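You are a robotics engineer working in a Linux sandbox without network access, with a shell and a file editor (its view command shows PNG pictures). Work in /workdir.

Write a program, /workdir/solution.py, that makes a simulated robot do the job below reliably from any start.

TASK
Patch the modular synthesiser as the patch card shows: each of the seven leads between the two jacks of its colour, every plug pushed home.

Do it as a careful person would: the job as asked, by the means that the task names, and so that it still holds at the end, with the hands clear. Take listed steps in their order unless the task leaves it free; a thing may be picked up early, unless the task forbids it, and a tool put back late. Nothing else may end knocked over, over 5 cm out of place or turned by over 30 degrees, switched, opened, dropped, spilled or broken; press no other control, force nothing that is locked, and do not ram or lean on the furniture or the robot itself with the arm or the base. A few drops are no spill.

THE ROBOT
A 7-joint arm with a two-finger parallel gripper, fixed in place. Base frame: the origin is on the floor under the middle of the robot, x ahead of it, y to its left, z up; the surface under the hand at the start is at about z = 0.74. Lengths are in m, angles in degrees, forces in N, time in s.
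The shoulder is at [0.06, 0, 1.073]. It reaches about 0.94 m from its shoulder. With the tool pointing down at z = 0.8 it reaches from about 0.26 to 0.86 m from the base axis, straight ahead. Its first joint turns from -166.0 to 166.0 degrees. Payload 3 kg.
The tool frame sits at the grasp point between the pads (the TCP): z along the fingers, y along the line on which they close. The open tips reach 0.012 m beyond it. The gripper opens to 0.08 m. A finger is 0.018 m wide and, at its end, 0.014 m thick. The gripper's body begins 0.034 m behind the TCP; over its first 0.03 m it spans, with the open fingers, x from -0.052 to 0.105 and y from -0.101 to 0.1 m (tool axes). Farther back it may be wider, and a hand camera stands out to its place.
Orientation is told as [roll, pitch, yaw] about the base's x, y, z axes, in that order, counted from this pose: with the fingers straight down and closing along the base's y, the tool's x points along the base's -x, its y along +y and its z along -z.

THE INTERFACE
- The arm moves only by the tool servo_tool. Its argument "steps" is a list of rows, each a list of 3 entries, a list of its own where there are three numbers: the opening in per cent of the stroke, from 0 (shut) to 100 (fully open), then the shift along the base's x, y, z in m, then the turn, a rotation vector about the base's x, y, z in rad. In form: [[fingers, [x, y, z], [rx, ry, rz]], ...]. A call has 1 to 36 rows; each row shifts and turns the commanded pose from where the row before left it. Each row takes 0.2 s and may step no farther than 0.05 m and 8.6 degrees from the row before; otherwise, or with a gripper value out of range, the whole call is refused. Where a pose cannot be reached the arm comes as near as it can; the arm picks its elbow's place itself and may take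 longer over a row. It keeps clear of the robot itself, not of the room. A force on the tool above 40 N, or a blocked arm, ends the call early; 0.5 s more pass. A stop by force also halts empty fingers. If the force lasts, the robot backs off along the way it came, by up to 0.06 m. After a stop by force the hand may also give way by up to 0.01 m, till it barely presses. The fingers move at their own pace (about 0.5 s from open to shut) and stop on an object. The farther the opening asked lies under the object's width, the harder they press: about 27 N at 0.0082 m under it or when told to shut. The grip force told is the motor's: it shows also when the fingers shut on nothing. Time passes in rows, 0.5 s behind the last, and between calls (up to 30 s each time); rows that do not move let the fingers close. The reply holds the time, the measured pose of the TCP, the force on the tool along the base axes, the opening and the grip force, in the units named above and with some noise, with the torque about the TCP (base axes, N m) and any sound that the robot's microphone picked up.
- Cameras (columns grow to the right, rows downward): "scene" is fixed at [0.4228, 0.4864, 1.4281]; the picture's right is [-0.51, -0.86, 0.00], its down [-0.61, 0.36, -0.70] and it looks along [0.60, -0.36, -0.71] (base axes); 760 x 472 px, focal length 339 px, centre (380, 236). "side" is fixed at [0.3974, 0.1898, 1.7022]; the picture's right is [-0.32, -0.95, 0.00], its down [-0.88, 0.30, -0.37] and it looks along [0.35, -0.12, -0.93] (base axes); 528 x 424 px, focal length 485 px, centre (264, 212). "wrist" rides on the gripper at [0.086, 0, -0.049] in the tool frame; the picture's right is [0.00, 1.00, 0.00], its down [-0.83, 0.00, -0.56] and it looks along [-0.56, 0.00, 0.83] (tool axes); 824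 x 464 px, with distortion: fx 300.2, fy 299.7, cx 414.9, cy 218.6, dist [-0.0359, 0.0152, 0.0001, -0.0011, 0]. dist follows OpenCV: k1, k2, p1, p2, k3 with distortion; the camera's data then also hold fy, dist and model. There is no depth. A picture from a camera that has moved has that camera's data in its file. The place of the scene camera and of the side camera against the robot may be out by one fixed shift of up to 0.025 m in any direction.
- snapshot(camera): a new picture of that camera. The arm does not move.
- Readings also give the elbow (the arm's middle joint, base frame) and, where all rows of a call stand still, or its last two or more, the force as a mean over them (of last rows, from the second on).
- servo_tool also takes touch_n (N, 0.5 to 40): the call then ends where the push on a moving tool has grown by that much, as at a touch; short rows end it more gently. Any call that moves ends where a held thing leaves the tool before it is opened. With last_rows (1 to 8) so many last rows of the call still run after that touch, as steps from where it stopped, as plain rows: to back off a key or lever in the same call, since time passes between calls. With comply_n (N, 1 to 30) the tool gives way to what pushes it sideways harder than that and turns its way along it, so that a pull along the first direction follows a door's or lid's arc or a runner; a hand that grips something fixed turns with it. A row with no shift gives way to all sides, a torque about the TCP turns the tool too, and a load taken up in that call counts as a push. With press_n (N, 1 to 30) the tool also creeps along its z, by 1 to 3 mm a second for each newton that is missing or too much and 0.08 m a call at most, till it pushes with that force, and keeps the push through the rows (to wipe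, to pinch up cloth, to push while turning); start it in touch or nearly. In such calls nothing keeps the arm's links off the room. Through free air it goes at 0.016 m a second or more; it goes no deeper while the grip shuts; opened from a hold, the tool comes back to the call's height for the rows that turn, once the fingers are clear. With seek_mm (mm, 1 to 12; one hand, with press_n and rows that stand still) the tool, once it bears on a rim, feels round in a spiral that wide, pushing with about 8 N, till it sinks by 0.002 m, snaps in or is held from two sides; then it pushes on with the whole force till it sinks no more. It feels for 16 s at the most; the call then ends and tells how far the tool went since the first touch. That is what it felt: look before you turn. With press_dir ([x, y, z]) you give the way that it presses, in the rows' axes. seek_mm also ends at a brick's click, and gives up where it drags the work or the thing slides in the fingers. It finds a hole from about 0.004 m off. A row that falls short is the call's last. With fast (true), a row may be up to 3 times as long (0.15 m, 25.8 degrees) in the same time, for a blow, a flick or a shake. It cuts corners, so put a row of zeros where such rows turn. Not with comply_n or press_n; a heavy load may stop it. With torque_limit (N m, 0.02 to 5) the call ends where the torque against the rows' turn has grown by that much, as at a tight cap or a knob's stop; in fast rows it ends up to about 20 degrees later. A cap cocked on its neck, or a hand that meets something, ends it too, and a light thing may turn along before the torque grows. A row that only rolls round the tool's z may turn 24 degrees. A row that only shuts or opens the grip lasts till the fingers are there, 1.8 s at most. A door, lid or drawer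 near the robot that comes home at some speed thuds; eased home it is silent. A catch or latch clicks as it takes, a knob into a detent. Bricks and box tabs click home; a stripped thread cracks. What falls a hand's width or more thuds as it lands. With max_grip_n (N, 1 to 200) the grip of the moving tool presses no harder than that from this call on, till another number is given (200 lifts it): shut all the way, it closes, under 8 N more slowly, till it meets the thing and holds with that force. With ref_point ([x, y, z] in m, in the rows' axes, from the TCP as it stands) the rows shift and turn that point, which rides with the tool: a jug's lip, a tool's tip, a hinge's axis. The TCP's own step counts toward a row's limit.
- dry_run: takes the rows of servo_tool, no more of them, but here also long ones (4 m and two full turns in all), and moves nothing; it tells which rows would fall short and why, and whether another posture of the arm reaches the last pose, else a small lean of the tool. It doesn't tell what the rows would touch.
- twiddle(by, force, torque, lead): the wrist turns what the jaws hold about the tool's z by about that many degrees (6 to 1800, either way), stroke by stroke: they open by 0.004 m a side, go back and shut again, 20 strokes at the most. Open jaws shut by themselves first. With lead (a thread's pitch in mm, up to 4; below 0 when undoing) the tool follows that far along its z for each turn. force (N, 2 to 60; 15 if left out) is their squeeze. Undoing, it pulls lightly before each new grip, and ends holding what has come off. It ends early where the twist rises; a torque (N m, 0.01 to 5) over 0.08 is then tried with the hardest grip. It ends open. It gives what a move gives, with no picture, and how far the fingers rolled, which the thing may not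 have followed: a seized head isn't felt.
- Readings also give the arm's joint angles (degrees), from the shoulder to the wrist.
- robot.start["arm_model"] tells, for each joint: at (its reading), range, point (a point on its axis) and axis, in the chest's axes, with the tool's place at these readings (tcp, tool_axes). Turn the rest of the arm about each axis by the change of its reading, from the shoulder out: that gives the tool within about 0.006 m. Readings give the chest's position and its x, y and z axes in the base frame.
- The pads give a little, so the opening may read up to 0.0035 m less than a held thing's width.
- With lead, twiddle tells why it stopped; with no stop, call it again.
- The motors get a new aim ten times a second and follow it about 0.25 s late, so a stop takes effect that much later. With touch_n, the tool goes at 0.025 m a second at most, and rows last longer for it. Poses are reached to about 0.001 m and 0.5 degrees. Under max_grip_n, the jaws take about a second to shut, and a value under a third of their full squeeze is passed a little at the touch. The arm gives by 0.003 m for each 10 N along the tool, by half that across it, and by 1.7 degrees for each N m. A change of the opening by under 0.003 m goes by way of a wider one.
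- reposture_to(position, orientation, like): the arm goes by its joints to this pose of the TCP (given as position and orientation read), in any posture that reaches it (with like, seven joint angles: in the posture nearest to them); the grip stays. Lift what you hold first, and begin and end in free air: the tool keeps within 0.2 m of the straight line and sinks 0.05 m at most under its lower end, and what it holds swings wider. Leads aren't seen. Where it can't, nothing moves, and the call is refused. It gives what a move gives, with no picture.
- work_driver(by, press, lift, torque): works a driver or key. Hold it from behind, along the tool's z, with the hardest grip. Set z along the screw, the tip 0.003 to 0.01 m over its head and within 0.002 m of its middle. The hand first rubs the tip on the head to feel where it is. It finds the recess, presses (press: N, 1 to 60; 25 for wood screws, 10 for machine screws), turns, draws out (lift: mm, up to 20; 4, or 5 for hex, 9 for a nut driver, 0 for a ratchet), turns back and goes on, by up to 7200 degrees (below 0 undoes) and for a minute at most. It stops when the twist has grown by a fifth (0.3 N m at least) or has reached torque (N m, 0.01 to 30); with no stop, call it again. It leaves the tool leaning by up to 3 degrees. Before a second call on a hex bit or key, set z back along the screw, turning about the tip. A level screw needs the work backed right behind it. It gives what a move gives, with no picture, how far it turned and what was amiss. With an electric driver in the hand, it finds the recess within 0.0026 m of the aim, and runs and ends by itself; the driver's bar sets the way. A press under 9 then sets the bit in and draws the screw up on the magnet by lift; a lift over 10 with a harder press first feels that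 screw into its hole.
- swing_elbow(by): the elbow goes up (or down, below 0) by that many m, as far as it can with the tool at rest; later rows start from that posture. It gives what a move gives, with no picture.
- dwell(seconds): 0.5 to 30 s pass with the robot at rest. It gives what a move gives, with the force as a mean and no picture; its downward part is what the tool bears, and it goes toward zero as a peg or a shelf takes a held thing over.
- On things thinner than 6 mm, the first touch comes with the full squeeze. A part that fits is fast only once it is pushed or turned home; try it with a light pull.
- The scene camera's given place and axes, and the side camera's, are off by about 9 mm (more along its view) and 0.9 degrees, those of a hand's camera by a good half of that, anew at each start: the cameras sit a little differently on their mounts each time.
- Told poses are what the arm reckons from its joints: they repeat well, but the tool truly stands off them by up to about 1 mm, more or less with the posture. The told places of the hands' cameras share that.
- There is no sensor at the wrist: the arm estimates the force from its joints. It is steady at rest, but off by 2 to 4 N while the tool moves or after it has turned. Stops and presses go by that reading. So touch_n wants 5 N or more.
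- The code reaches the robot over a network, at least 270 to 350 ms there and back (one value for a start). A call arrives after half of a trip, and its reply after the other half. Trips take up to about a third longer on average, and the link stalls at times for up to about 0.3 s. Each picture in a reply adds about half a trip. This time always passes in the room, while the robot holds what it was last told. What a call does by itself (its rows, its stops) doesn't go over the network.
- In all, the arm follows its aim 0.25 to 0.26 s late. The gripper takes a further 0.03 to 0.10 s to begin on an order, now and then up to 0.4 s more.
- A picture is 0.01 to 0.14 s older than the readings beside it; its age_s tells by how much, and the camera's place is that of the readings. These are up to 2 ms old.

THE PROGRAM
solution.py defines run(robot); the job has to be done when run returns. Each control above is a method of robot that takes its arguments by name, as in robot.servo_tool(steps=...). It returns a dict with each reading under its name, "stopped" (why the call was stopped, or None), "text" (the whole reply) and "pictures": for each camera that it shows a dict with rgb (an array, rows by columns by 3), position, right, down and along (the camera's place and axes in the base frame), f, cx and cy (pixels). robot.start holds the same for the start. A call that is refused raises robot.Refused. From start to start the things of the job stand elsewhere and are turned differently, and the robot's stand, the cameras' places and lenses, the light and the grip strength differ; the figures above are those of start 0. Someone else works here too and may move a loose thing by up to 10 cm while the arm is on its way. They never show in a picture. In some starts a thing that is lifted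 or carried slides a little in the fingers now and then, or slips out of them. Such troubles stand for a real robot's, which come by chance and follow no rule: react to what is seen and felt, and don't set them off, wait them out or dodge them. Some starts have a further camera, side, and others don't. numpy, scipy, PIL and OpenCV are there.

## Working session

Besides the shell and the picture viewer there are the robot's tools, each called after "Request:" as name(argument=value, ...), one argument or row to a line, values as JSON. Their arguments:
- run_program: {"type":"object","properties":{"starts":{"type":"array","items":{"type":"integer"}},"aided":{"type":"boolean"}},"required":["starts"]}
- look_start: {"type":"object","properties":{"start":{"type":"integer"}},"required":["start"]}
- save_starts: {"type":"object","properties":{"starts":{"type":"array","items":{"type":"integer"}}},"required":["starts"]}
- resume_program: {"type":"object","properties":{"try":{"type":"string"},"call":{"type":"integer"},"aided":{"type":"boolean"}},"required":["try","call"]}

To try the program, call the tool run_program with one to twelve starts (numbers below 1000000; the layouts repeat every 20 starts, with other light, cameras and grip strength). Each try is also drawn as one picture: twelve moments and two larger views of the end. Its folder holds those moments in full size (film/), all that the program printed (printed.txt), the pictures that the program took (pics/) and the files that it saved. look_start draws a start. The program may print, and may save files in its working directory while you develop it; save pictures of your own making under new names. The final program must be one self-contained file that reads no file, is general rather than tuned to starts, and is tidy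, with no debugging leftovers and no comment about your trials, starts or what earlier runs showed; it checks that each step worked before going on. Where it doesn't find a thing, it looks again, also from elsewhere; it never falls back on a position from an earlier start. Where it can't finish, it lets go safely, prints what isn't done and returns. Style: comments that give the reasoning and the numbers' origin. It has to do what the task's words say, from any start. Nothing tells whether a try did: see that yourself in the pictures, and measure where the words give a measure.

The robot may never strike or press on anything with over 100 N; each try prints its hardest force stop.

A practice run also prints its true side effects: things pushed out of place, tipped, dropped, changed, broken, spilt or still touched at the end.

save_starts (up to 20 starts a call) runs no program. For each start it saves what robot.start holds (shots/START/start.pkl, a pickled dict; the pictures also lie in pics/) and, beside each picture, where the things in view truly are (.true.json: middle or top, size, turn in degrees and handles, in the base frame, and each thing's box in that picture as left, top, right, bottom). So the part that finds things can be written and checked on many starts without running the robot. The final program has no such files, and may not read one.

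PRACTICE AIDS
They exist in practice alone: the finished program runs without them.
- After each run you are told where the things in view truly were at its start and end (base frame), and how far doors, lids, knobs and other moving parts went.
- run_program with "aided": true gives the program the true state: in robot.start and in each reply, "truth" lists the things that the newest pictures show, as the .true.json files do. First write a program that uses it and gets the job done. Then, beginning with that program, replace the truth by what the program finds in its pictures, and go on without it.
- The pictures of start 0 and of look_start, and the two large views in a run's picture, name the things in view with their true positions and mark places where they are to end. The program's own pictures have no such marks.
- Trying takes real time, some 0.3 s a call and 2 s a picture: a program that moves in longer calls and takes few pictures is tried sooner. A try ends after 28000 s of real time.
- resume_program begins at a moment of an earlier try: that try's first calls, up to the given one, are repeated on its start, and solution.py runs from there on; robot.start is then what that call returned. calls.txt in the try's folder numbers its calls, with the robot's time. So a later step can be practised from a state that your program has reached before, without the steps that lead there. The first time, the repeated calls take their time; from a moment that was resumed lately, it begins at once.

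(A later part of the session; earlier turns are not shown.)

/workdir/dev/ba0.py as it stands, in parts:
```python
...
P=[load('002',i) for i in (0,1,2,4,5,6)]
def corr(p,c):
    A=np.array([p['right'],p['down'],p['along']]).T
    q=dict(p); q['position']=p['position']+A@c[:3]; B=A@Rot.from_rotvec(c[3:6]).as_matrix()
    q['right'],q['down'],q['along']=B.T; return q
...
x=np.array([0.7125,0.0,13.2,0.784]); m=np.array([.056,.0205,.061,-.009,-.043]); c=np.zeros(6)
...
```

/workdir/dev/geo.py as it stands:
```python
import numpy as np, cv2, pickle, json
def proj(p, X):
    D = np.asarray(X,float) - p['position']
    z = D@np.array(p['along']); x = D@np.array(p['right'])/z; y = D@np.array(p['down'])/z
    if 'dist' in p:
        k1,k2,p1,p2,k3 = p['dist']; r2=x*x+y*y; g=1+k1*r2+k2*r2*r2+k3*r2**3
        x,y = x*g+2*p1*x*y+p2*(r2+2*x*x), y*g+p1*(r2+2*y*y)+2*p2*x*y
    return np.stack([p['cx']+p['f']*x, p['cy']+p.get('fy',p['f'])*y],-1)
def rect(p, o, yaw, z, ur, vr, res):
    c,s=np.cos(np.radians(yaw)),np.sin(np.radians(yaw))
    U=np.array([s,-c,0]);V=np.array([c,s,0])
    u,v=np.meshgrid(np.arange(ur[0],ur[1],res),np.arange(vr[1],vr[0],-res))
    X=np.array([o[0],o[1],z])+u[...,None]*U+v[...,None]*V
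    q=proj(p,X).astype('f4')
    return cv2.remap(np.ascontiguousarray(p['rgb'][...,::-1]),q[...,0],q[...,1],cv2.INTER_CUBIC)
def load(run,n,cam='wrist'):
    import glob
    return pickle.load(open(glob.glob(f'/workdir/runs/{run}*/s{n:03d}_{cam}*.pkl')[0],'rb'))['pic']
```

View /workdir/start0/pics/000_scene.png

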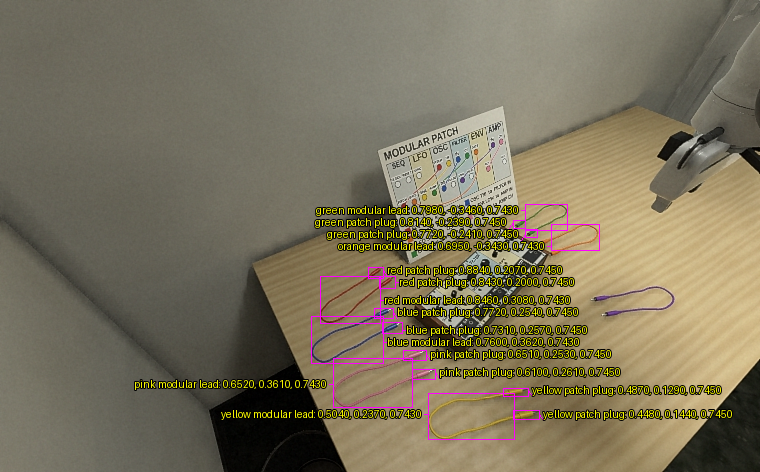

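View /workdir/start0/pics/000_wrist.png

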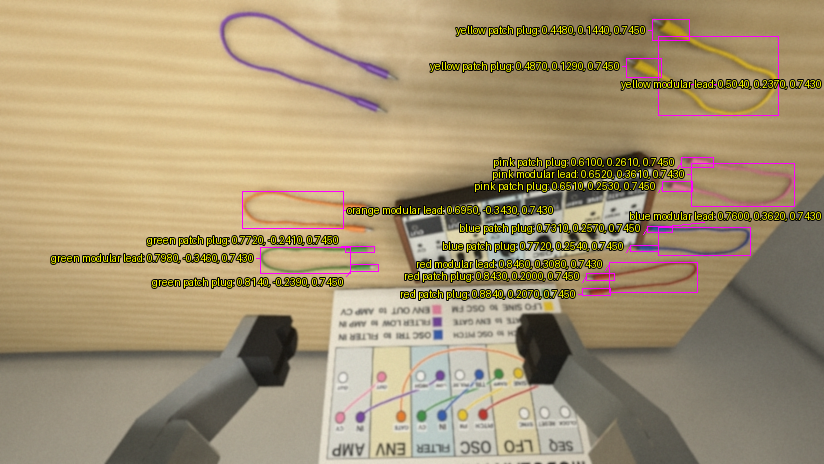

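View /workdir/start0/pics/000_side.png

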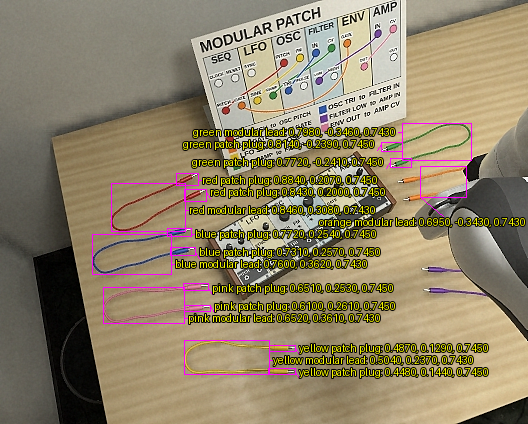

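```bash
cd /workdir; cat dev/mont.py; ls shots/0 shots/0/pics runs/007_start0 runs/007_start0/pics pics; cat dev/e5.py; python3 -c "
import pickle
s=pickle.load(open('shots/0/start.pkl','rb'))
print(s.keys()); print(s['arm_model']); print(s['text'])
"
```

```text
import sys,cv2,numpy as np,os
# mont.py out cols scale files...
out,cols,sc=sys.argv[1],int(sys.argv[2]),float(sys.argv[3])
ims=[]
for f in sys.argv[4:]:
    im=cv2.imread(f); im=cv2.resize(im,None,fx=sc,fy=sc,interpolation=cv2.INTER_AREA if sc<1 else cv2.INTER_CUBIC)
    cv2.putText(im,os.path.basename(f)[:-4],(4,16),0,.55,(255,0,255),2); ims.append(im)
H=max(i.shape[0] for i in ims);W=max(i.shape[1] for i in ims)
ims=[cv2.copyMakeBorder(i,0,H-i.shape[0],0,W-i.shape[1],0) for i in ims]
while len(ims)%cols: ims.append(np.zeros_like(ims[0]))
cv2.imwrite(out,np.vstack([np.hstack(ims[r:r+cols]) for r in range(0,len(ims),cols)]))
pics:
a.png
b.png
m_scene0.png
m_scene1.png
m_side0.png
m_side1.png
top.png
z.png

runs/007_start0:
calls.txt
film
film.png
pics
printed.txt
s000_wrist.pkl
s001_wrist.pkl
s002_wrist.pkl
s003_wrist.pkl
s004_wrist.pkl
s005_wrist.pkl
s006_wrist.pkl
s007_scene.pkl
solution.py

runs/007_start0/pics:
059_wrist.json
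059_wrist.png
072_wrist.json
072_wrist.png
079_wrist.json
079_wrist.png
081_wrist.json
081_wrist.png
085_wrist.json
085_wrist.png
088_wrist.json
088_wrist.png
091_wrist.json
091_wrist.png
092_scene.json
092_scene.png

shots/0:
pics
start.pkl

shots/0/pics:
000_scene.json
000_scene.png
000_scene.true.json
000_side.json
000_side.png
000_side.true.json
000_wrist.json
000_wrist.png
000_wrist.true.json
def tru(a,name='yellow pa'):
    a.snap()
    for t in a.tr.get('truth',[]):
        if name in t['name'] and t['centre'][2]>.78: print('   ',{k:v for k,v in t.items() if k in('centre','yaw','tilt')})
def run(robot):
    a = Arm(robot); a.grip=0
    up=np.array([0,0,1.])
    yaw=13.01; U=np.array([np.sin(np.radians(yaw)),-np.cos(np.radians(yaw)),0]);V=np.cross(up,U)
    C=np.array([0.7011,0.0149,0.790])
    off=np.array([ 0.01497085,-0.0003741,0.03026031])
    J=C-0.096*U-0.043*V
    R2=ori(yaw,-45)
    def tip():
        p,R=a.pose(); d=p+R@off-J; return (np.array([d@U,d@V,d[2]])*1000).round(1)
    for du,dv in [(0,0),(0,1),(0,1.6),(0,2.2),(0,-1),(0,-1.6),(0,-2.2),(1,0),(1.6,0),(2.2,0),(-1,0),(-1.6,0)]:
        t=J+du*.001*U+dv*.001*V-R2@off
        a.move(t+0.003*up,R2,step=0.02,tail=1); t0=tip(); f0=np.array(a.r['contact_force'])
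        a.move(t-0.004*up,R2,step=0.002,tail=2)
        print('POKE',du,dv,t0,tip(),(np.array(a.r['mean force'])-f0).round(1))
        a.move(t+0.003*up,R2,step=0.004)
    tru(a)
    t=J-R2@off
    a.move(t+0.003*up,R2,step=0.02,tail=1)
    for z in (-4,-7,-9,-11,-13,-15,-17,-19,-21):
        a.move(t+z*.001*up,R2,step=0.002,tail=2)
        print('PUSH',z,tip(),a.r['mean force'])
        if a.r['mean force'][2]>20: break
    tru(a)
    for z in (-14,-12,-10,-8):
        a.move(t+z*.001*up,R2,step=0.002,tail=2)
        print('PULL',z,tip(),a.r['mean force'])
    tru(a)
    a.move(t-.019*up,R2,step=0.002,tail=2); print('PUSH',tip(),a.r['mean force']); tru(a)
    a.move(t-.0145*up,R2,step=0.002)
    a.fingers(20); p,_=a.pose(); tru(a)
    a.move(p-0.03*R2[:,2],R2,step=0.01)
    a.move(p-0.12*R2[:,2],R2); tru(a)
    a.move((0.55,0.1,0.9),ori(0,20)); tru(a,'yellow'); a.snap('scene')
dict_keys(['stopped', 'text', 't', 'position', 'orientation', 'contact_force', 'ft_torque', 'width', 'gripper_force', 'joint angles', 'elbow', 'chest position', 'chest axes', 'pictures', 'arm_model'])
{'at': [22.68, -12.62, -38.42, 127.23, -8.74, 62.91, -11.14], 'range': [[-164.0, 164.0], [-99.0, 99.0], [-164.0, 164.0], [6.0, 174.0], [-164.0, 164.0], [-33.0, 179.0], [-209.0, 119.0]], 'point': [[0.06, 0.0, 0.0], [0.06, 0.0, 0.0], [-0.0037, -0.0266, 0.3084], [0.0743, -0.0496, 0.3225], [0.444, -0.1346, 0.2207], [0.444, -0.1346, 0.2207], [0.5305, -0.1515, 0.1138]], 'axis': [[0.0, 0.0, 1.0], [-0.3856, 0.9227, 0.0], [-0.2016, -0.0842, 0.9758], [0.2574, 0.9567, 0.1357], [0.8744, -0.1708, -0.4542], [0.1919, 0.9814, 0.0003], [0.0013, 0.0001, -1.0]], 'slides': [False, False, False, False, False, False, False], 'tcp': [0.5306, -0.1515, 0.0138], 'tool_axes': [[-1.0, -0.0014, -0.0013], [-0.0014, 1.0, 0.0001],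 [0.0013, 0.0001, -1.0]]}
t: 0.0
position: [0.5309, -0.1513, 1.0868]
orientation: [0.0, -0.1, 0.1]
contact_force: [0.0, 0.0, 0.0]
ft_torque: [0.0, 0.0, 0.0]
width: 0.08
gripper_force: 0.1
joint angles: [22.7, -12.6, -38.4, 127.2, -8.7, 62.9, -11.1]
elbow: [0.074, -0.05, 1.3952]
chest position: [0.0, 0.0002, 1.0731]
chest axes: [[1.0, 0.0004, 0.0], [-0.0004, 1.0, 0.0], [0.0, 0.0, 1.0]]
```

View /workdir/pics/m_scene0.png

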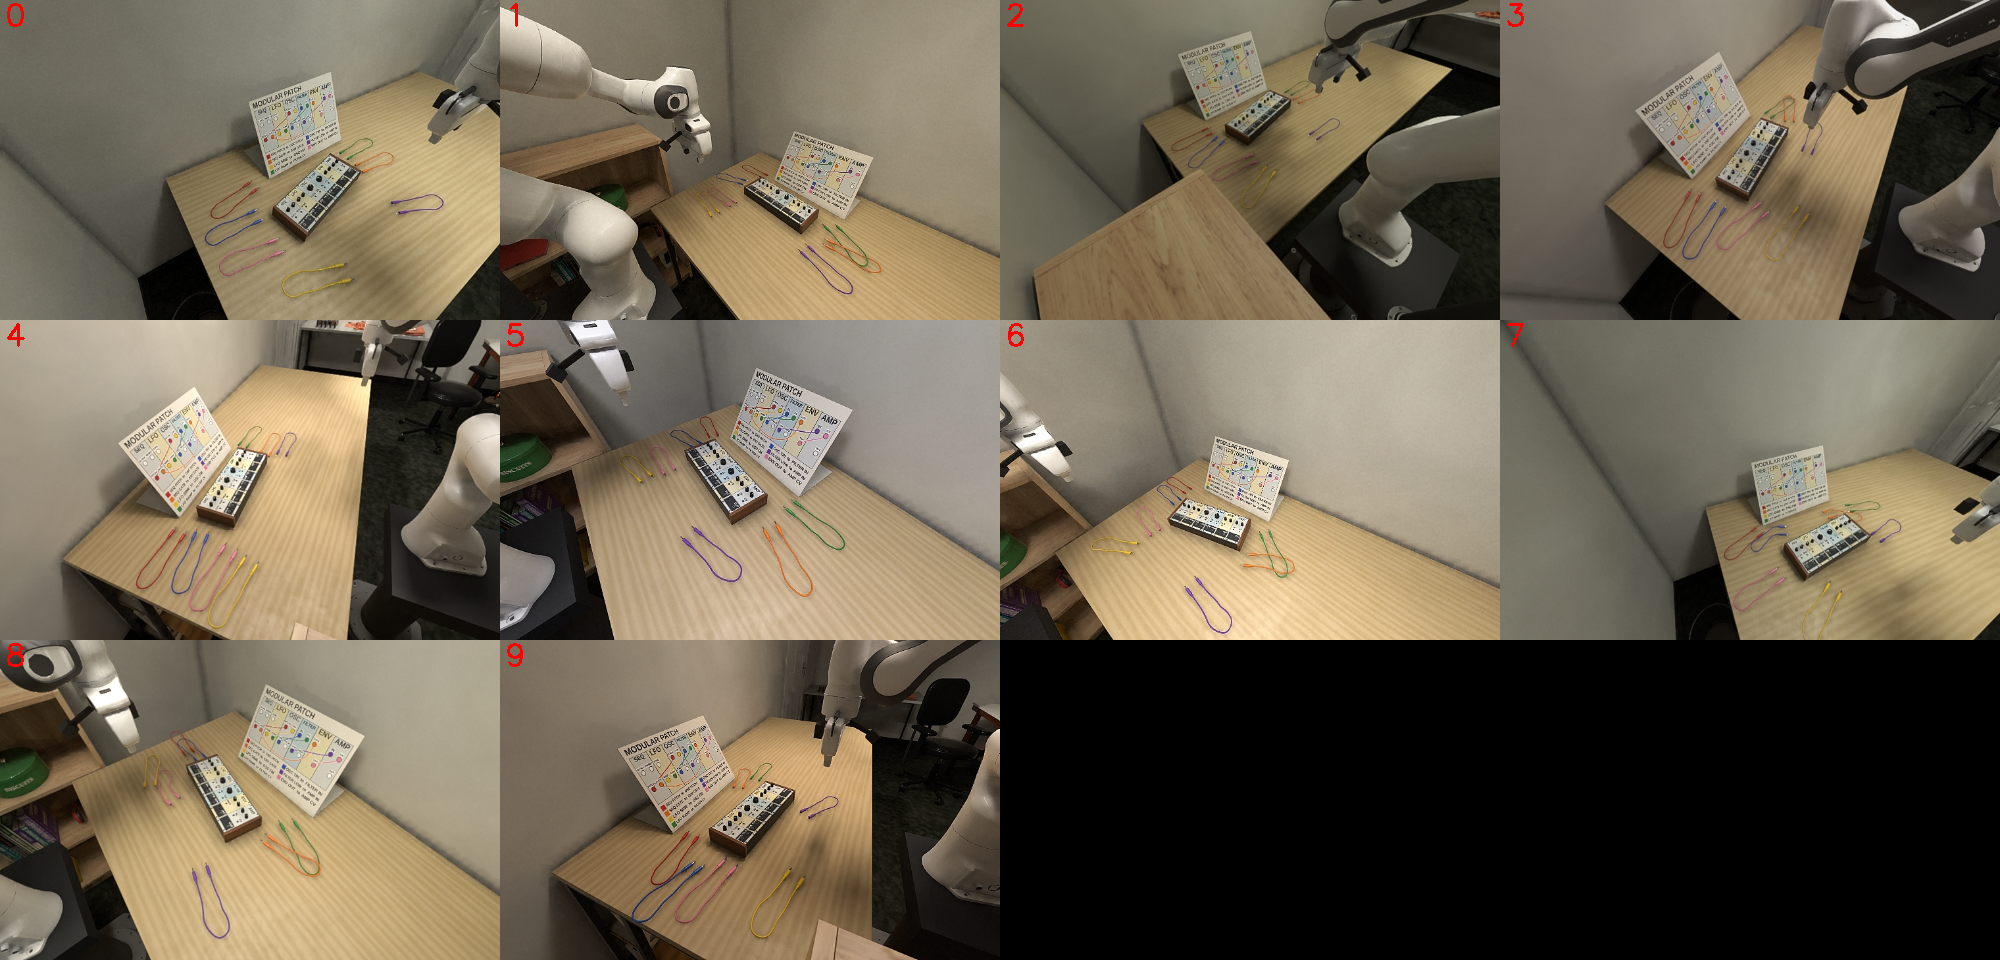

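View /workdir/pics/m_scene1.png

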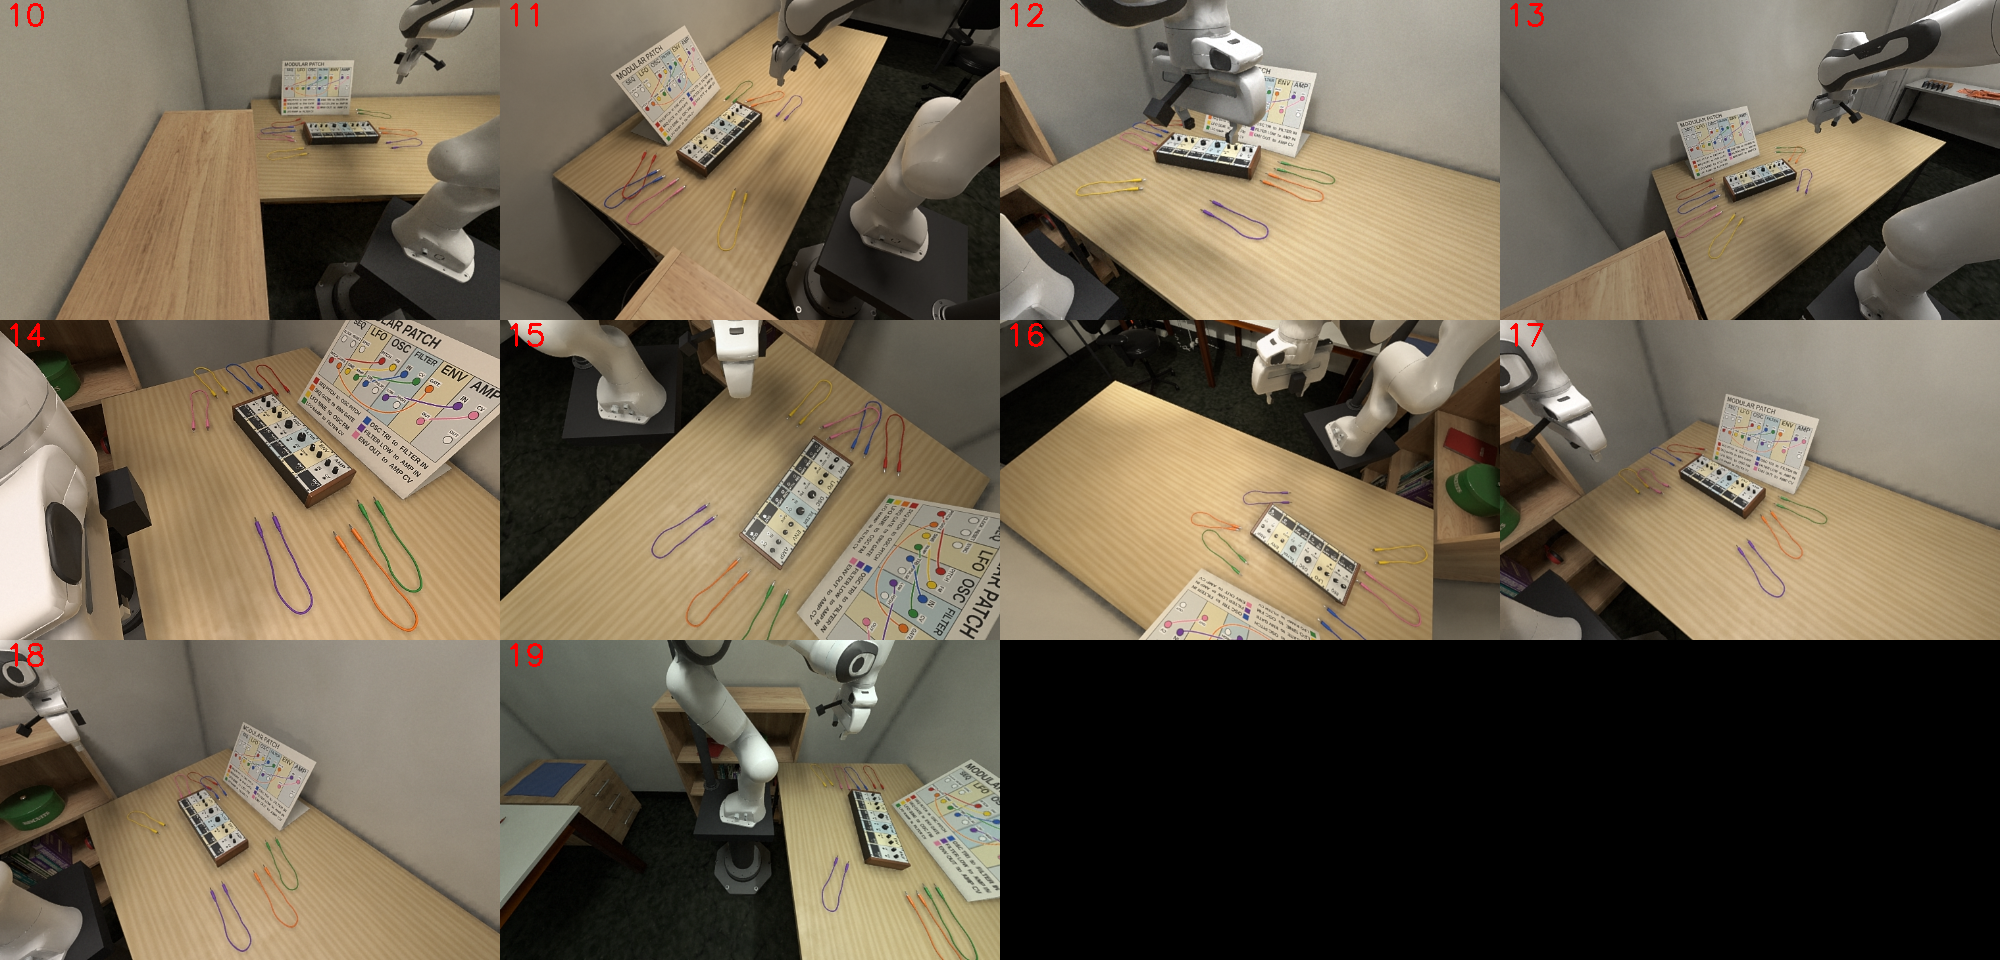

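```bash
cd /workdir; python3 dev/mont.py pics/a.png 2 1 runs/007_start0/pics/*.png; python3 dev/mont.py pics/b.png 2 1 runs/002_start0/pics/*wrist.png; ls runs/002_start0/pics; cat runs/007_start0/printed.txt | grep -v '^err' | head -70
```

```text
000_scene.json
000_scene.png
000_side.json
000_side.png
000_wrist.json
000_wrist.png
002_wrist.json
002_wrist.png
004_wrist.json
004_wrist.png
007_wrist.json
007_wrist.png
009_wrist.json
009_wrist.png
011_wrist.json
011_wrist.png
014_wrist.json
014_wrist.png
016_wrist.json
016_wrist.png
019_wrist.json
019_wrist.png
021_wrist.json
021_wrist.png
024_scene.json
024_scene.png
025_side.json
025_side.png
027_scene.json
027_scene.png
028_side.json
028_side.png
030_scene.json
030_scene.png
031_side.json
031_side.png
POKE 0 0 [-0.2 -0.8  3.2] [ 0.3 -0.4 -3. ] [ 1.4 -2.   1.1]
POKE 0 1 [-1.   0.4  2.9] [ 0.  -0.3 -4.1] [ 0.2 -1.3  4.4]
POKE 0 1.6 [-0.5  0.9  3.1] [ 0.2  0.4 -4.2] [-1.3  0.7  2.8]
POKE 0 2.2 [-0.3  1.5  2.6] [ 0.2  0.9 -4.2] [-2.1 -1.6  2.7]
POKE 0 -1 [-0.4 -1.5  2.6] [-0.2 -0.2 -1.8] [ 1.6 -0.5  6.8]
POKE 0 -1.6 [-0.2 -1.6  2.6] [ 0.5 -1.8 -4.2] [ 1.5 -1.4  4.4]
POKE 0 -2.2 [ 0.1 -2.9  2. ] [ 0.4 -2.3 -4.3] [ 2.5 -2.3  2.9]
POKE 1 0 [ 0.6 -0.9  1.7] [ 0.5 -1.2 -4.8] [-2.  -1.2  5.2]
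POKE 1.6 0 [ 0.7 -0.9  1.4] [ 0.7 -0.6 -4.1] [0.5 0.8 2.4]
POKE 2.2 0 [1.7 0.1 1.7] [ 0.9 -0.4 -4.6] [0.8 2.8 4.5]
POKE -1 0 [-1.6 -0.7  1.3] [ 0.5 -0.4 -4.7] [ 0.6 -1.1  4.6]
POKE -1.6 0 [-1.5 -0.5  1.3] [ 0.1 -0.4 -5. ] [ 1.1 -3.7  5.6]
snap 0 wrist  wall 1.4
    {'centre': [0.637, 0.1, 0.817], 'yaw': -158.0, 'tilt': 1}
PUSH -4 [ 0.3 -0.4 -4.7] [-0.47, 0.32, 3.46]
PUSH -7 [ 0.4 -0.3 -8. ] [-1.07, 0.95, 2.21]
PUSH -9 [ 0.1 -0.3 -9.4] [-1.37, 1.08, 5.63]
PUSH -11 [  0.3  -0.1 -10.2] [-1.66, 0.96, 8.51]
PUSH -13 [  0.3  -0.4 -12.2] [0.89, 0.09, 8.36]
PUSH -15 [  0.5  -0.2 -13.8] [-0.62, 1.05, 8.22]
PUSH -17 [  0.4  -0.2 -14.9] [-1.41, 1.18, 11.64]
PUSH -19 [  0.4  -0.1 -14.9] [-1.9, -0.17, 16.45]
PUSH -21 [  0.6  -0.  -16.7] [-0.3, -0.4, 16.63]
snap 1 wrist  wall 1.0
    {'centre': [0.637, 0.098, 0.801], 'yaw': -158.0, 'tilt': 0}
PULL -14 [  0.6  -0.5 -16.7] [2.17, 0.07, -0.98]
PULL -12 [  0.5  -0.4 -16.4] [-1.29, -0.96, -7.76]
PULL -10 [  0.4  -0.6 -14.4] [1.46, -1.24, -7.22]
PULL -8 [ 0.2 -0.3 -9.7] [0.3, -2.07, -2.28]
snap 2 wrist  wall 0.9
    {'centre': [0.637, 0.099, 0.808], 'yaw': -158.0, 'tilt': 0}
PUSH [  0.4   0.4 -16.9] [0.19, -2.94, 9.14]
snap 3 wrist  wall 0.9
    {'centre': [0.638, 0.099, 0.801], 'yaw': -158.0, 'tilt': 2}
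snap 4 wrist  wall 0.8
    {'centre': [0.638, 0.099, 0.801], 'yaw': -158.0, 'tilt': 1}
snap 5 wrist  wall 0.9
    {'centre': [0.638, 0.099, 0.801], 'yaw': -158.0, 'tilt': 1}
snap 6 wrist  wall 0.9
    {'centre': [0.653, 0.169, 0.795]}
    {'centre': [0.638, 0.099, 0.801], 'yaw': -158.0, 'tilt': 1}
snap 7 scene  wall 0.6
```

View /workdir/pics/a.png

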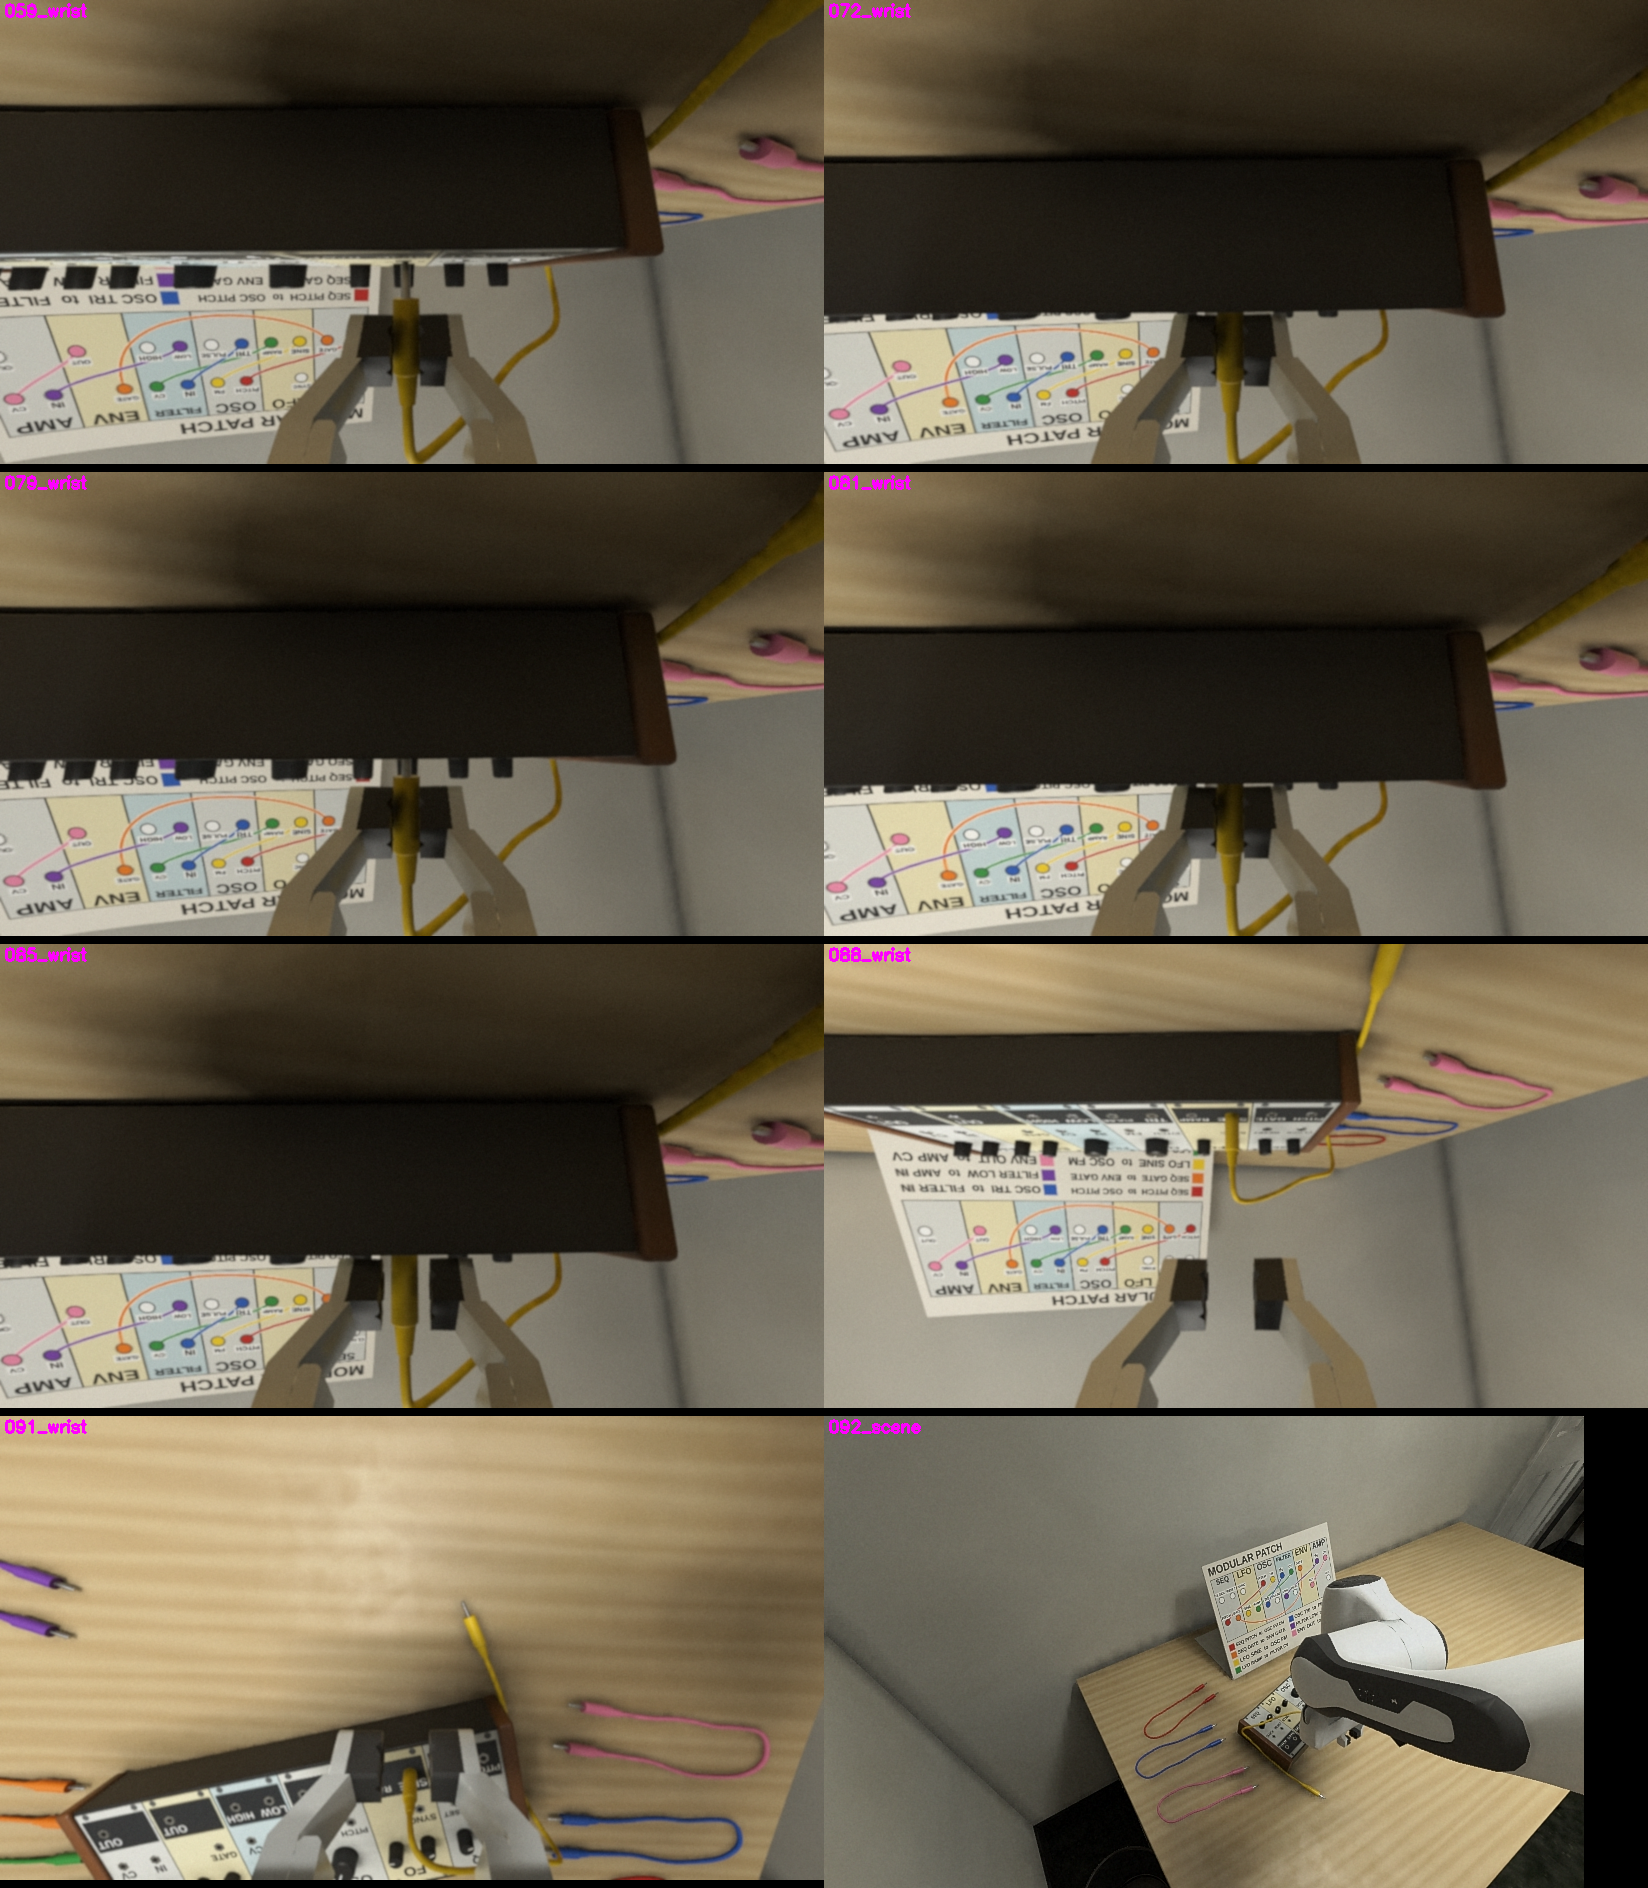

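View /workdir/pics/b.png

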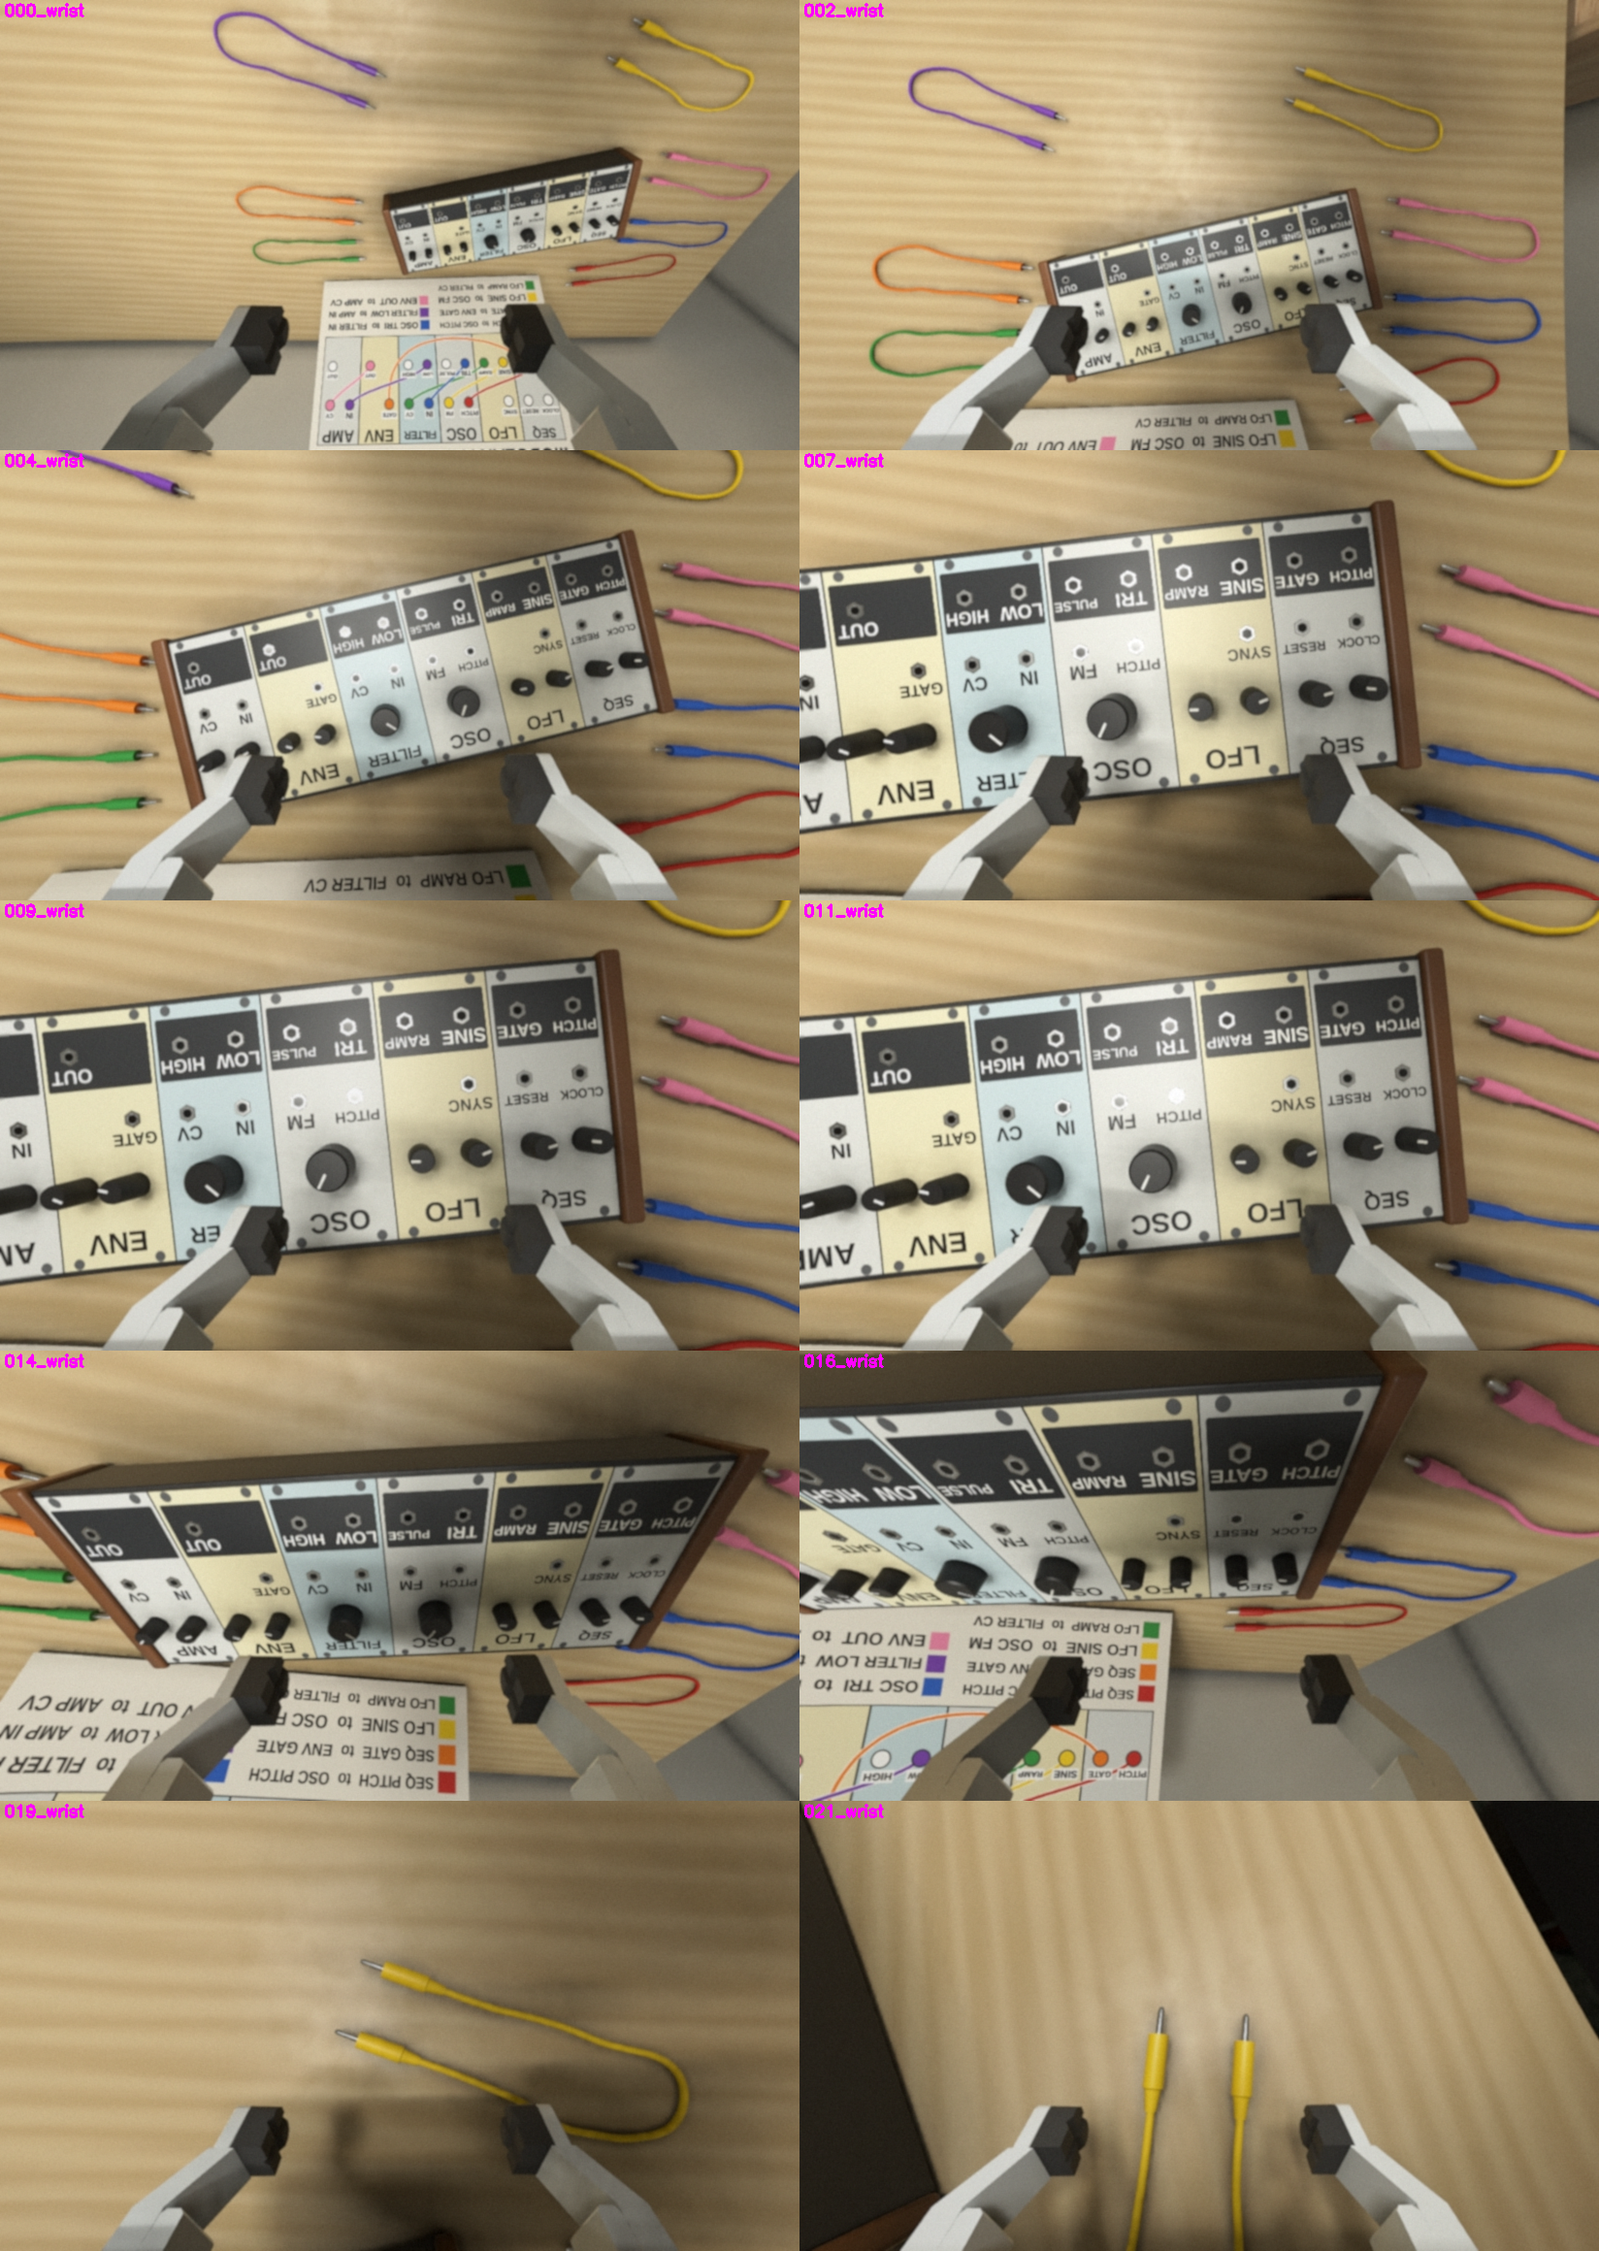

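```bash
cd /workdir; python3 dev/ba0.py 0.7016 0.013 1; cat > dev/t2.py <<'E'
import sys; sys.argv=['x','0.7016','0.013','1']
exec(open('dev/ba0.py').read())
ims=[rect(corr(P[i],c),x[:2],x[2],x[3],(-.19,.19),(-.075,.075),.0002) for i in (2,3)]
im=np.vstack(ims)
for k in range(-18,19):
    a=int(round((k*.01+.19)/.0002)); cv2.line(im,(a,0),(a,12),(255,0,0)); cv2.putText(im,str(k*10),(a-10,24),0,.35,(255,0,0))
for o in (0,750):
  for k in range(-7,8):
    b=o+int(round((.075-k*.01)/.0002)); cv2.line(im,(0,b),(12,b),(255,0,0)); cv2.putText(im,str(k*10),(14,b+4),0,.35,(255,0,0))
cv2.imwrite('pics/a.png',im)
E
python3 dev/t2.py | tail -1
```

```text
197 0.22 [ 0.7007  0.0186 13.2522  0.7902] [ 0.05595  0.02015  0.06054 -0.00886 -0.04282] [ 0.0085 -0.0013 -0.0069  0.0009  0.0005  0.0013]
217 0.18 [ 0.7011  0.015  13.0099  0.7913] [ 0.05602  0.02017  0.06064 -0.00887 -0.04293] [ 0.0048 -0.0012 -0.0081  0.0002  0.001   0.0052]
220 0.19 [ 0.7011  0.015  13.0156  0.7913] [ 0.05603  0.02017  0.06067 -0.00889 -0.04296] [ 0.0048 -0.0012 -0.0082  0.0002  0.0009  0.0052]
218 0.18 [ 0.7011  0.015  13.0107  0.7913] [ 0.05602  0.02016  0.06064 -0.00888 -0.04294] [ 0.0048 -0.0012 -0.0081  0.0002  0.001   0.0052]
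216 0.18 [ 0.7011  0.0149 13.0163  0.7913] [ 0.05603  0.02017  0.06066 -0.00888 -0.04293] [ 0.0047 -0.0012 -0.0082  0.0002  0.0009  0.0052]
215 0.18 [ 0.7011  0.0149 13.0149  0.7913] [ 0.05603  0.02017  0.06065 -0.00887 -0.04292] [ 0.0047 -0.0012 -0.0082  0.0002  0.0009  0.0052]
214 0.18 [ 0.7011  0.0149 13.0137  0.7913] [ 0.05603  0.02017  0.06064 -0.00886 -0.04291] [ 0.0048 -0.0012 -0.0082  0.0002  0.0009  0.0052]
214 0.18 [ 0.7011  0.0149 13.0137  0.7913] [ 0.05603  0.02017  0.06064 -0.00886 -0.04291] [ 0.0048 -0.0012 -0.0082  0.0002  0.0009  0.0052]
```

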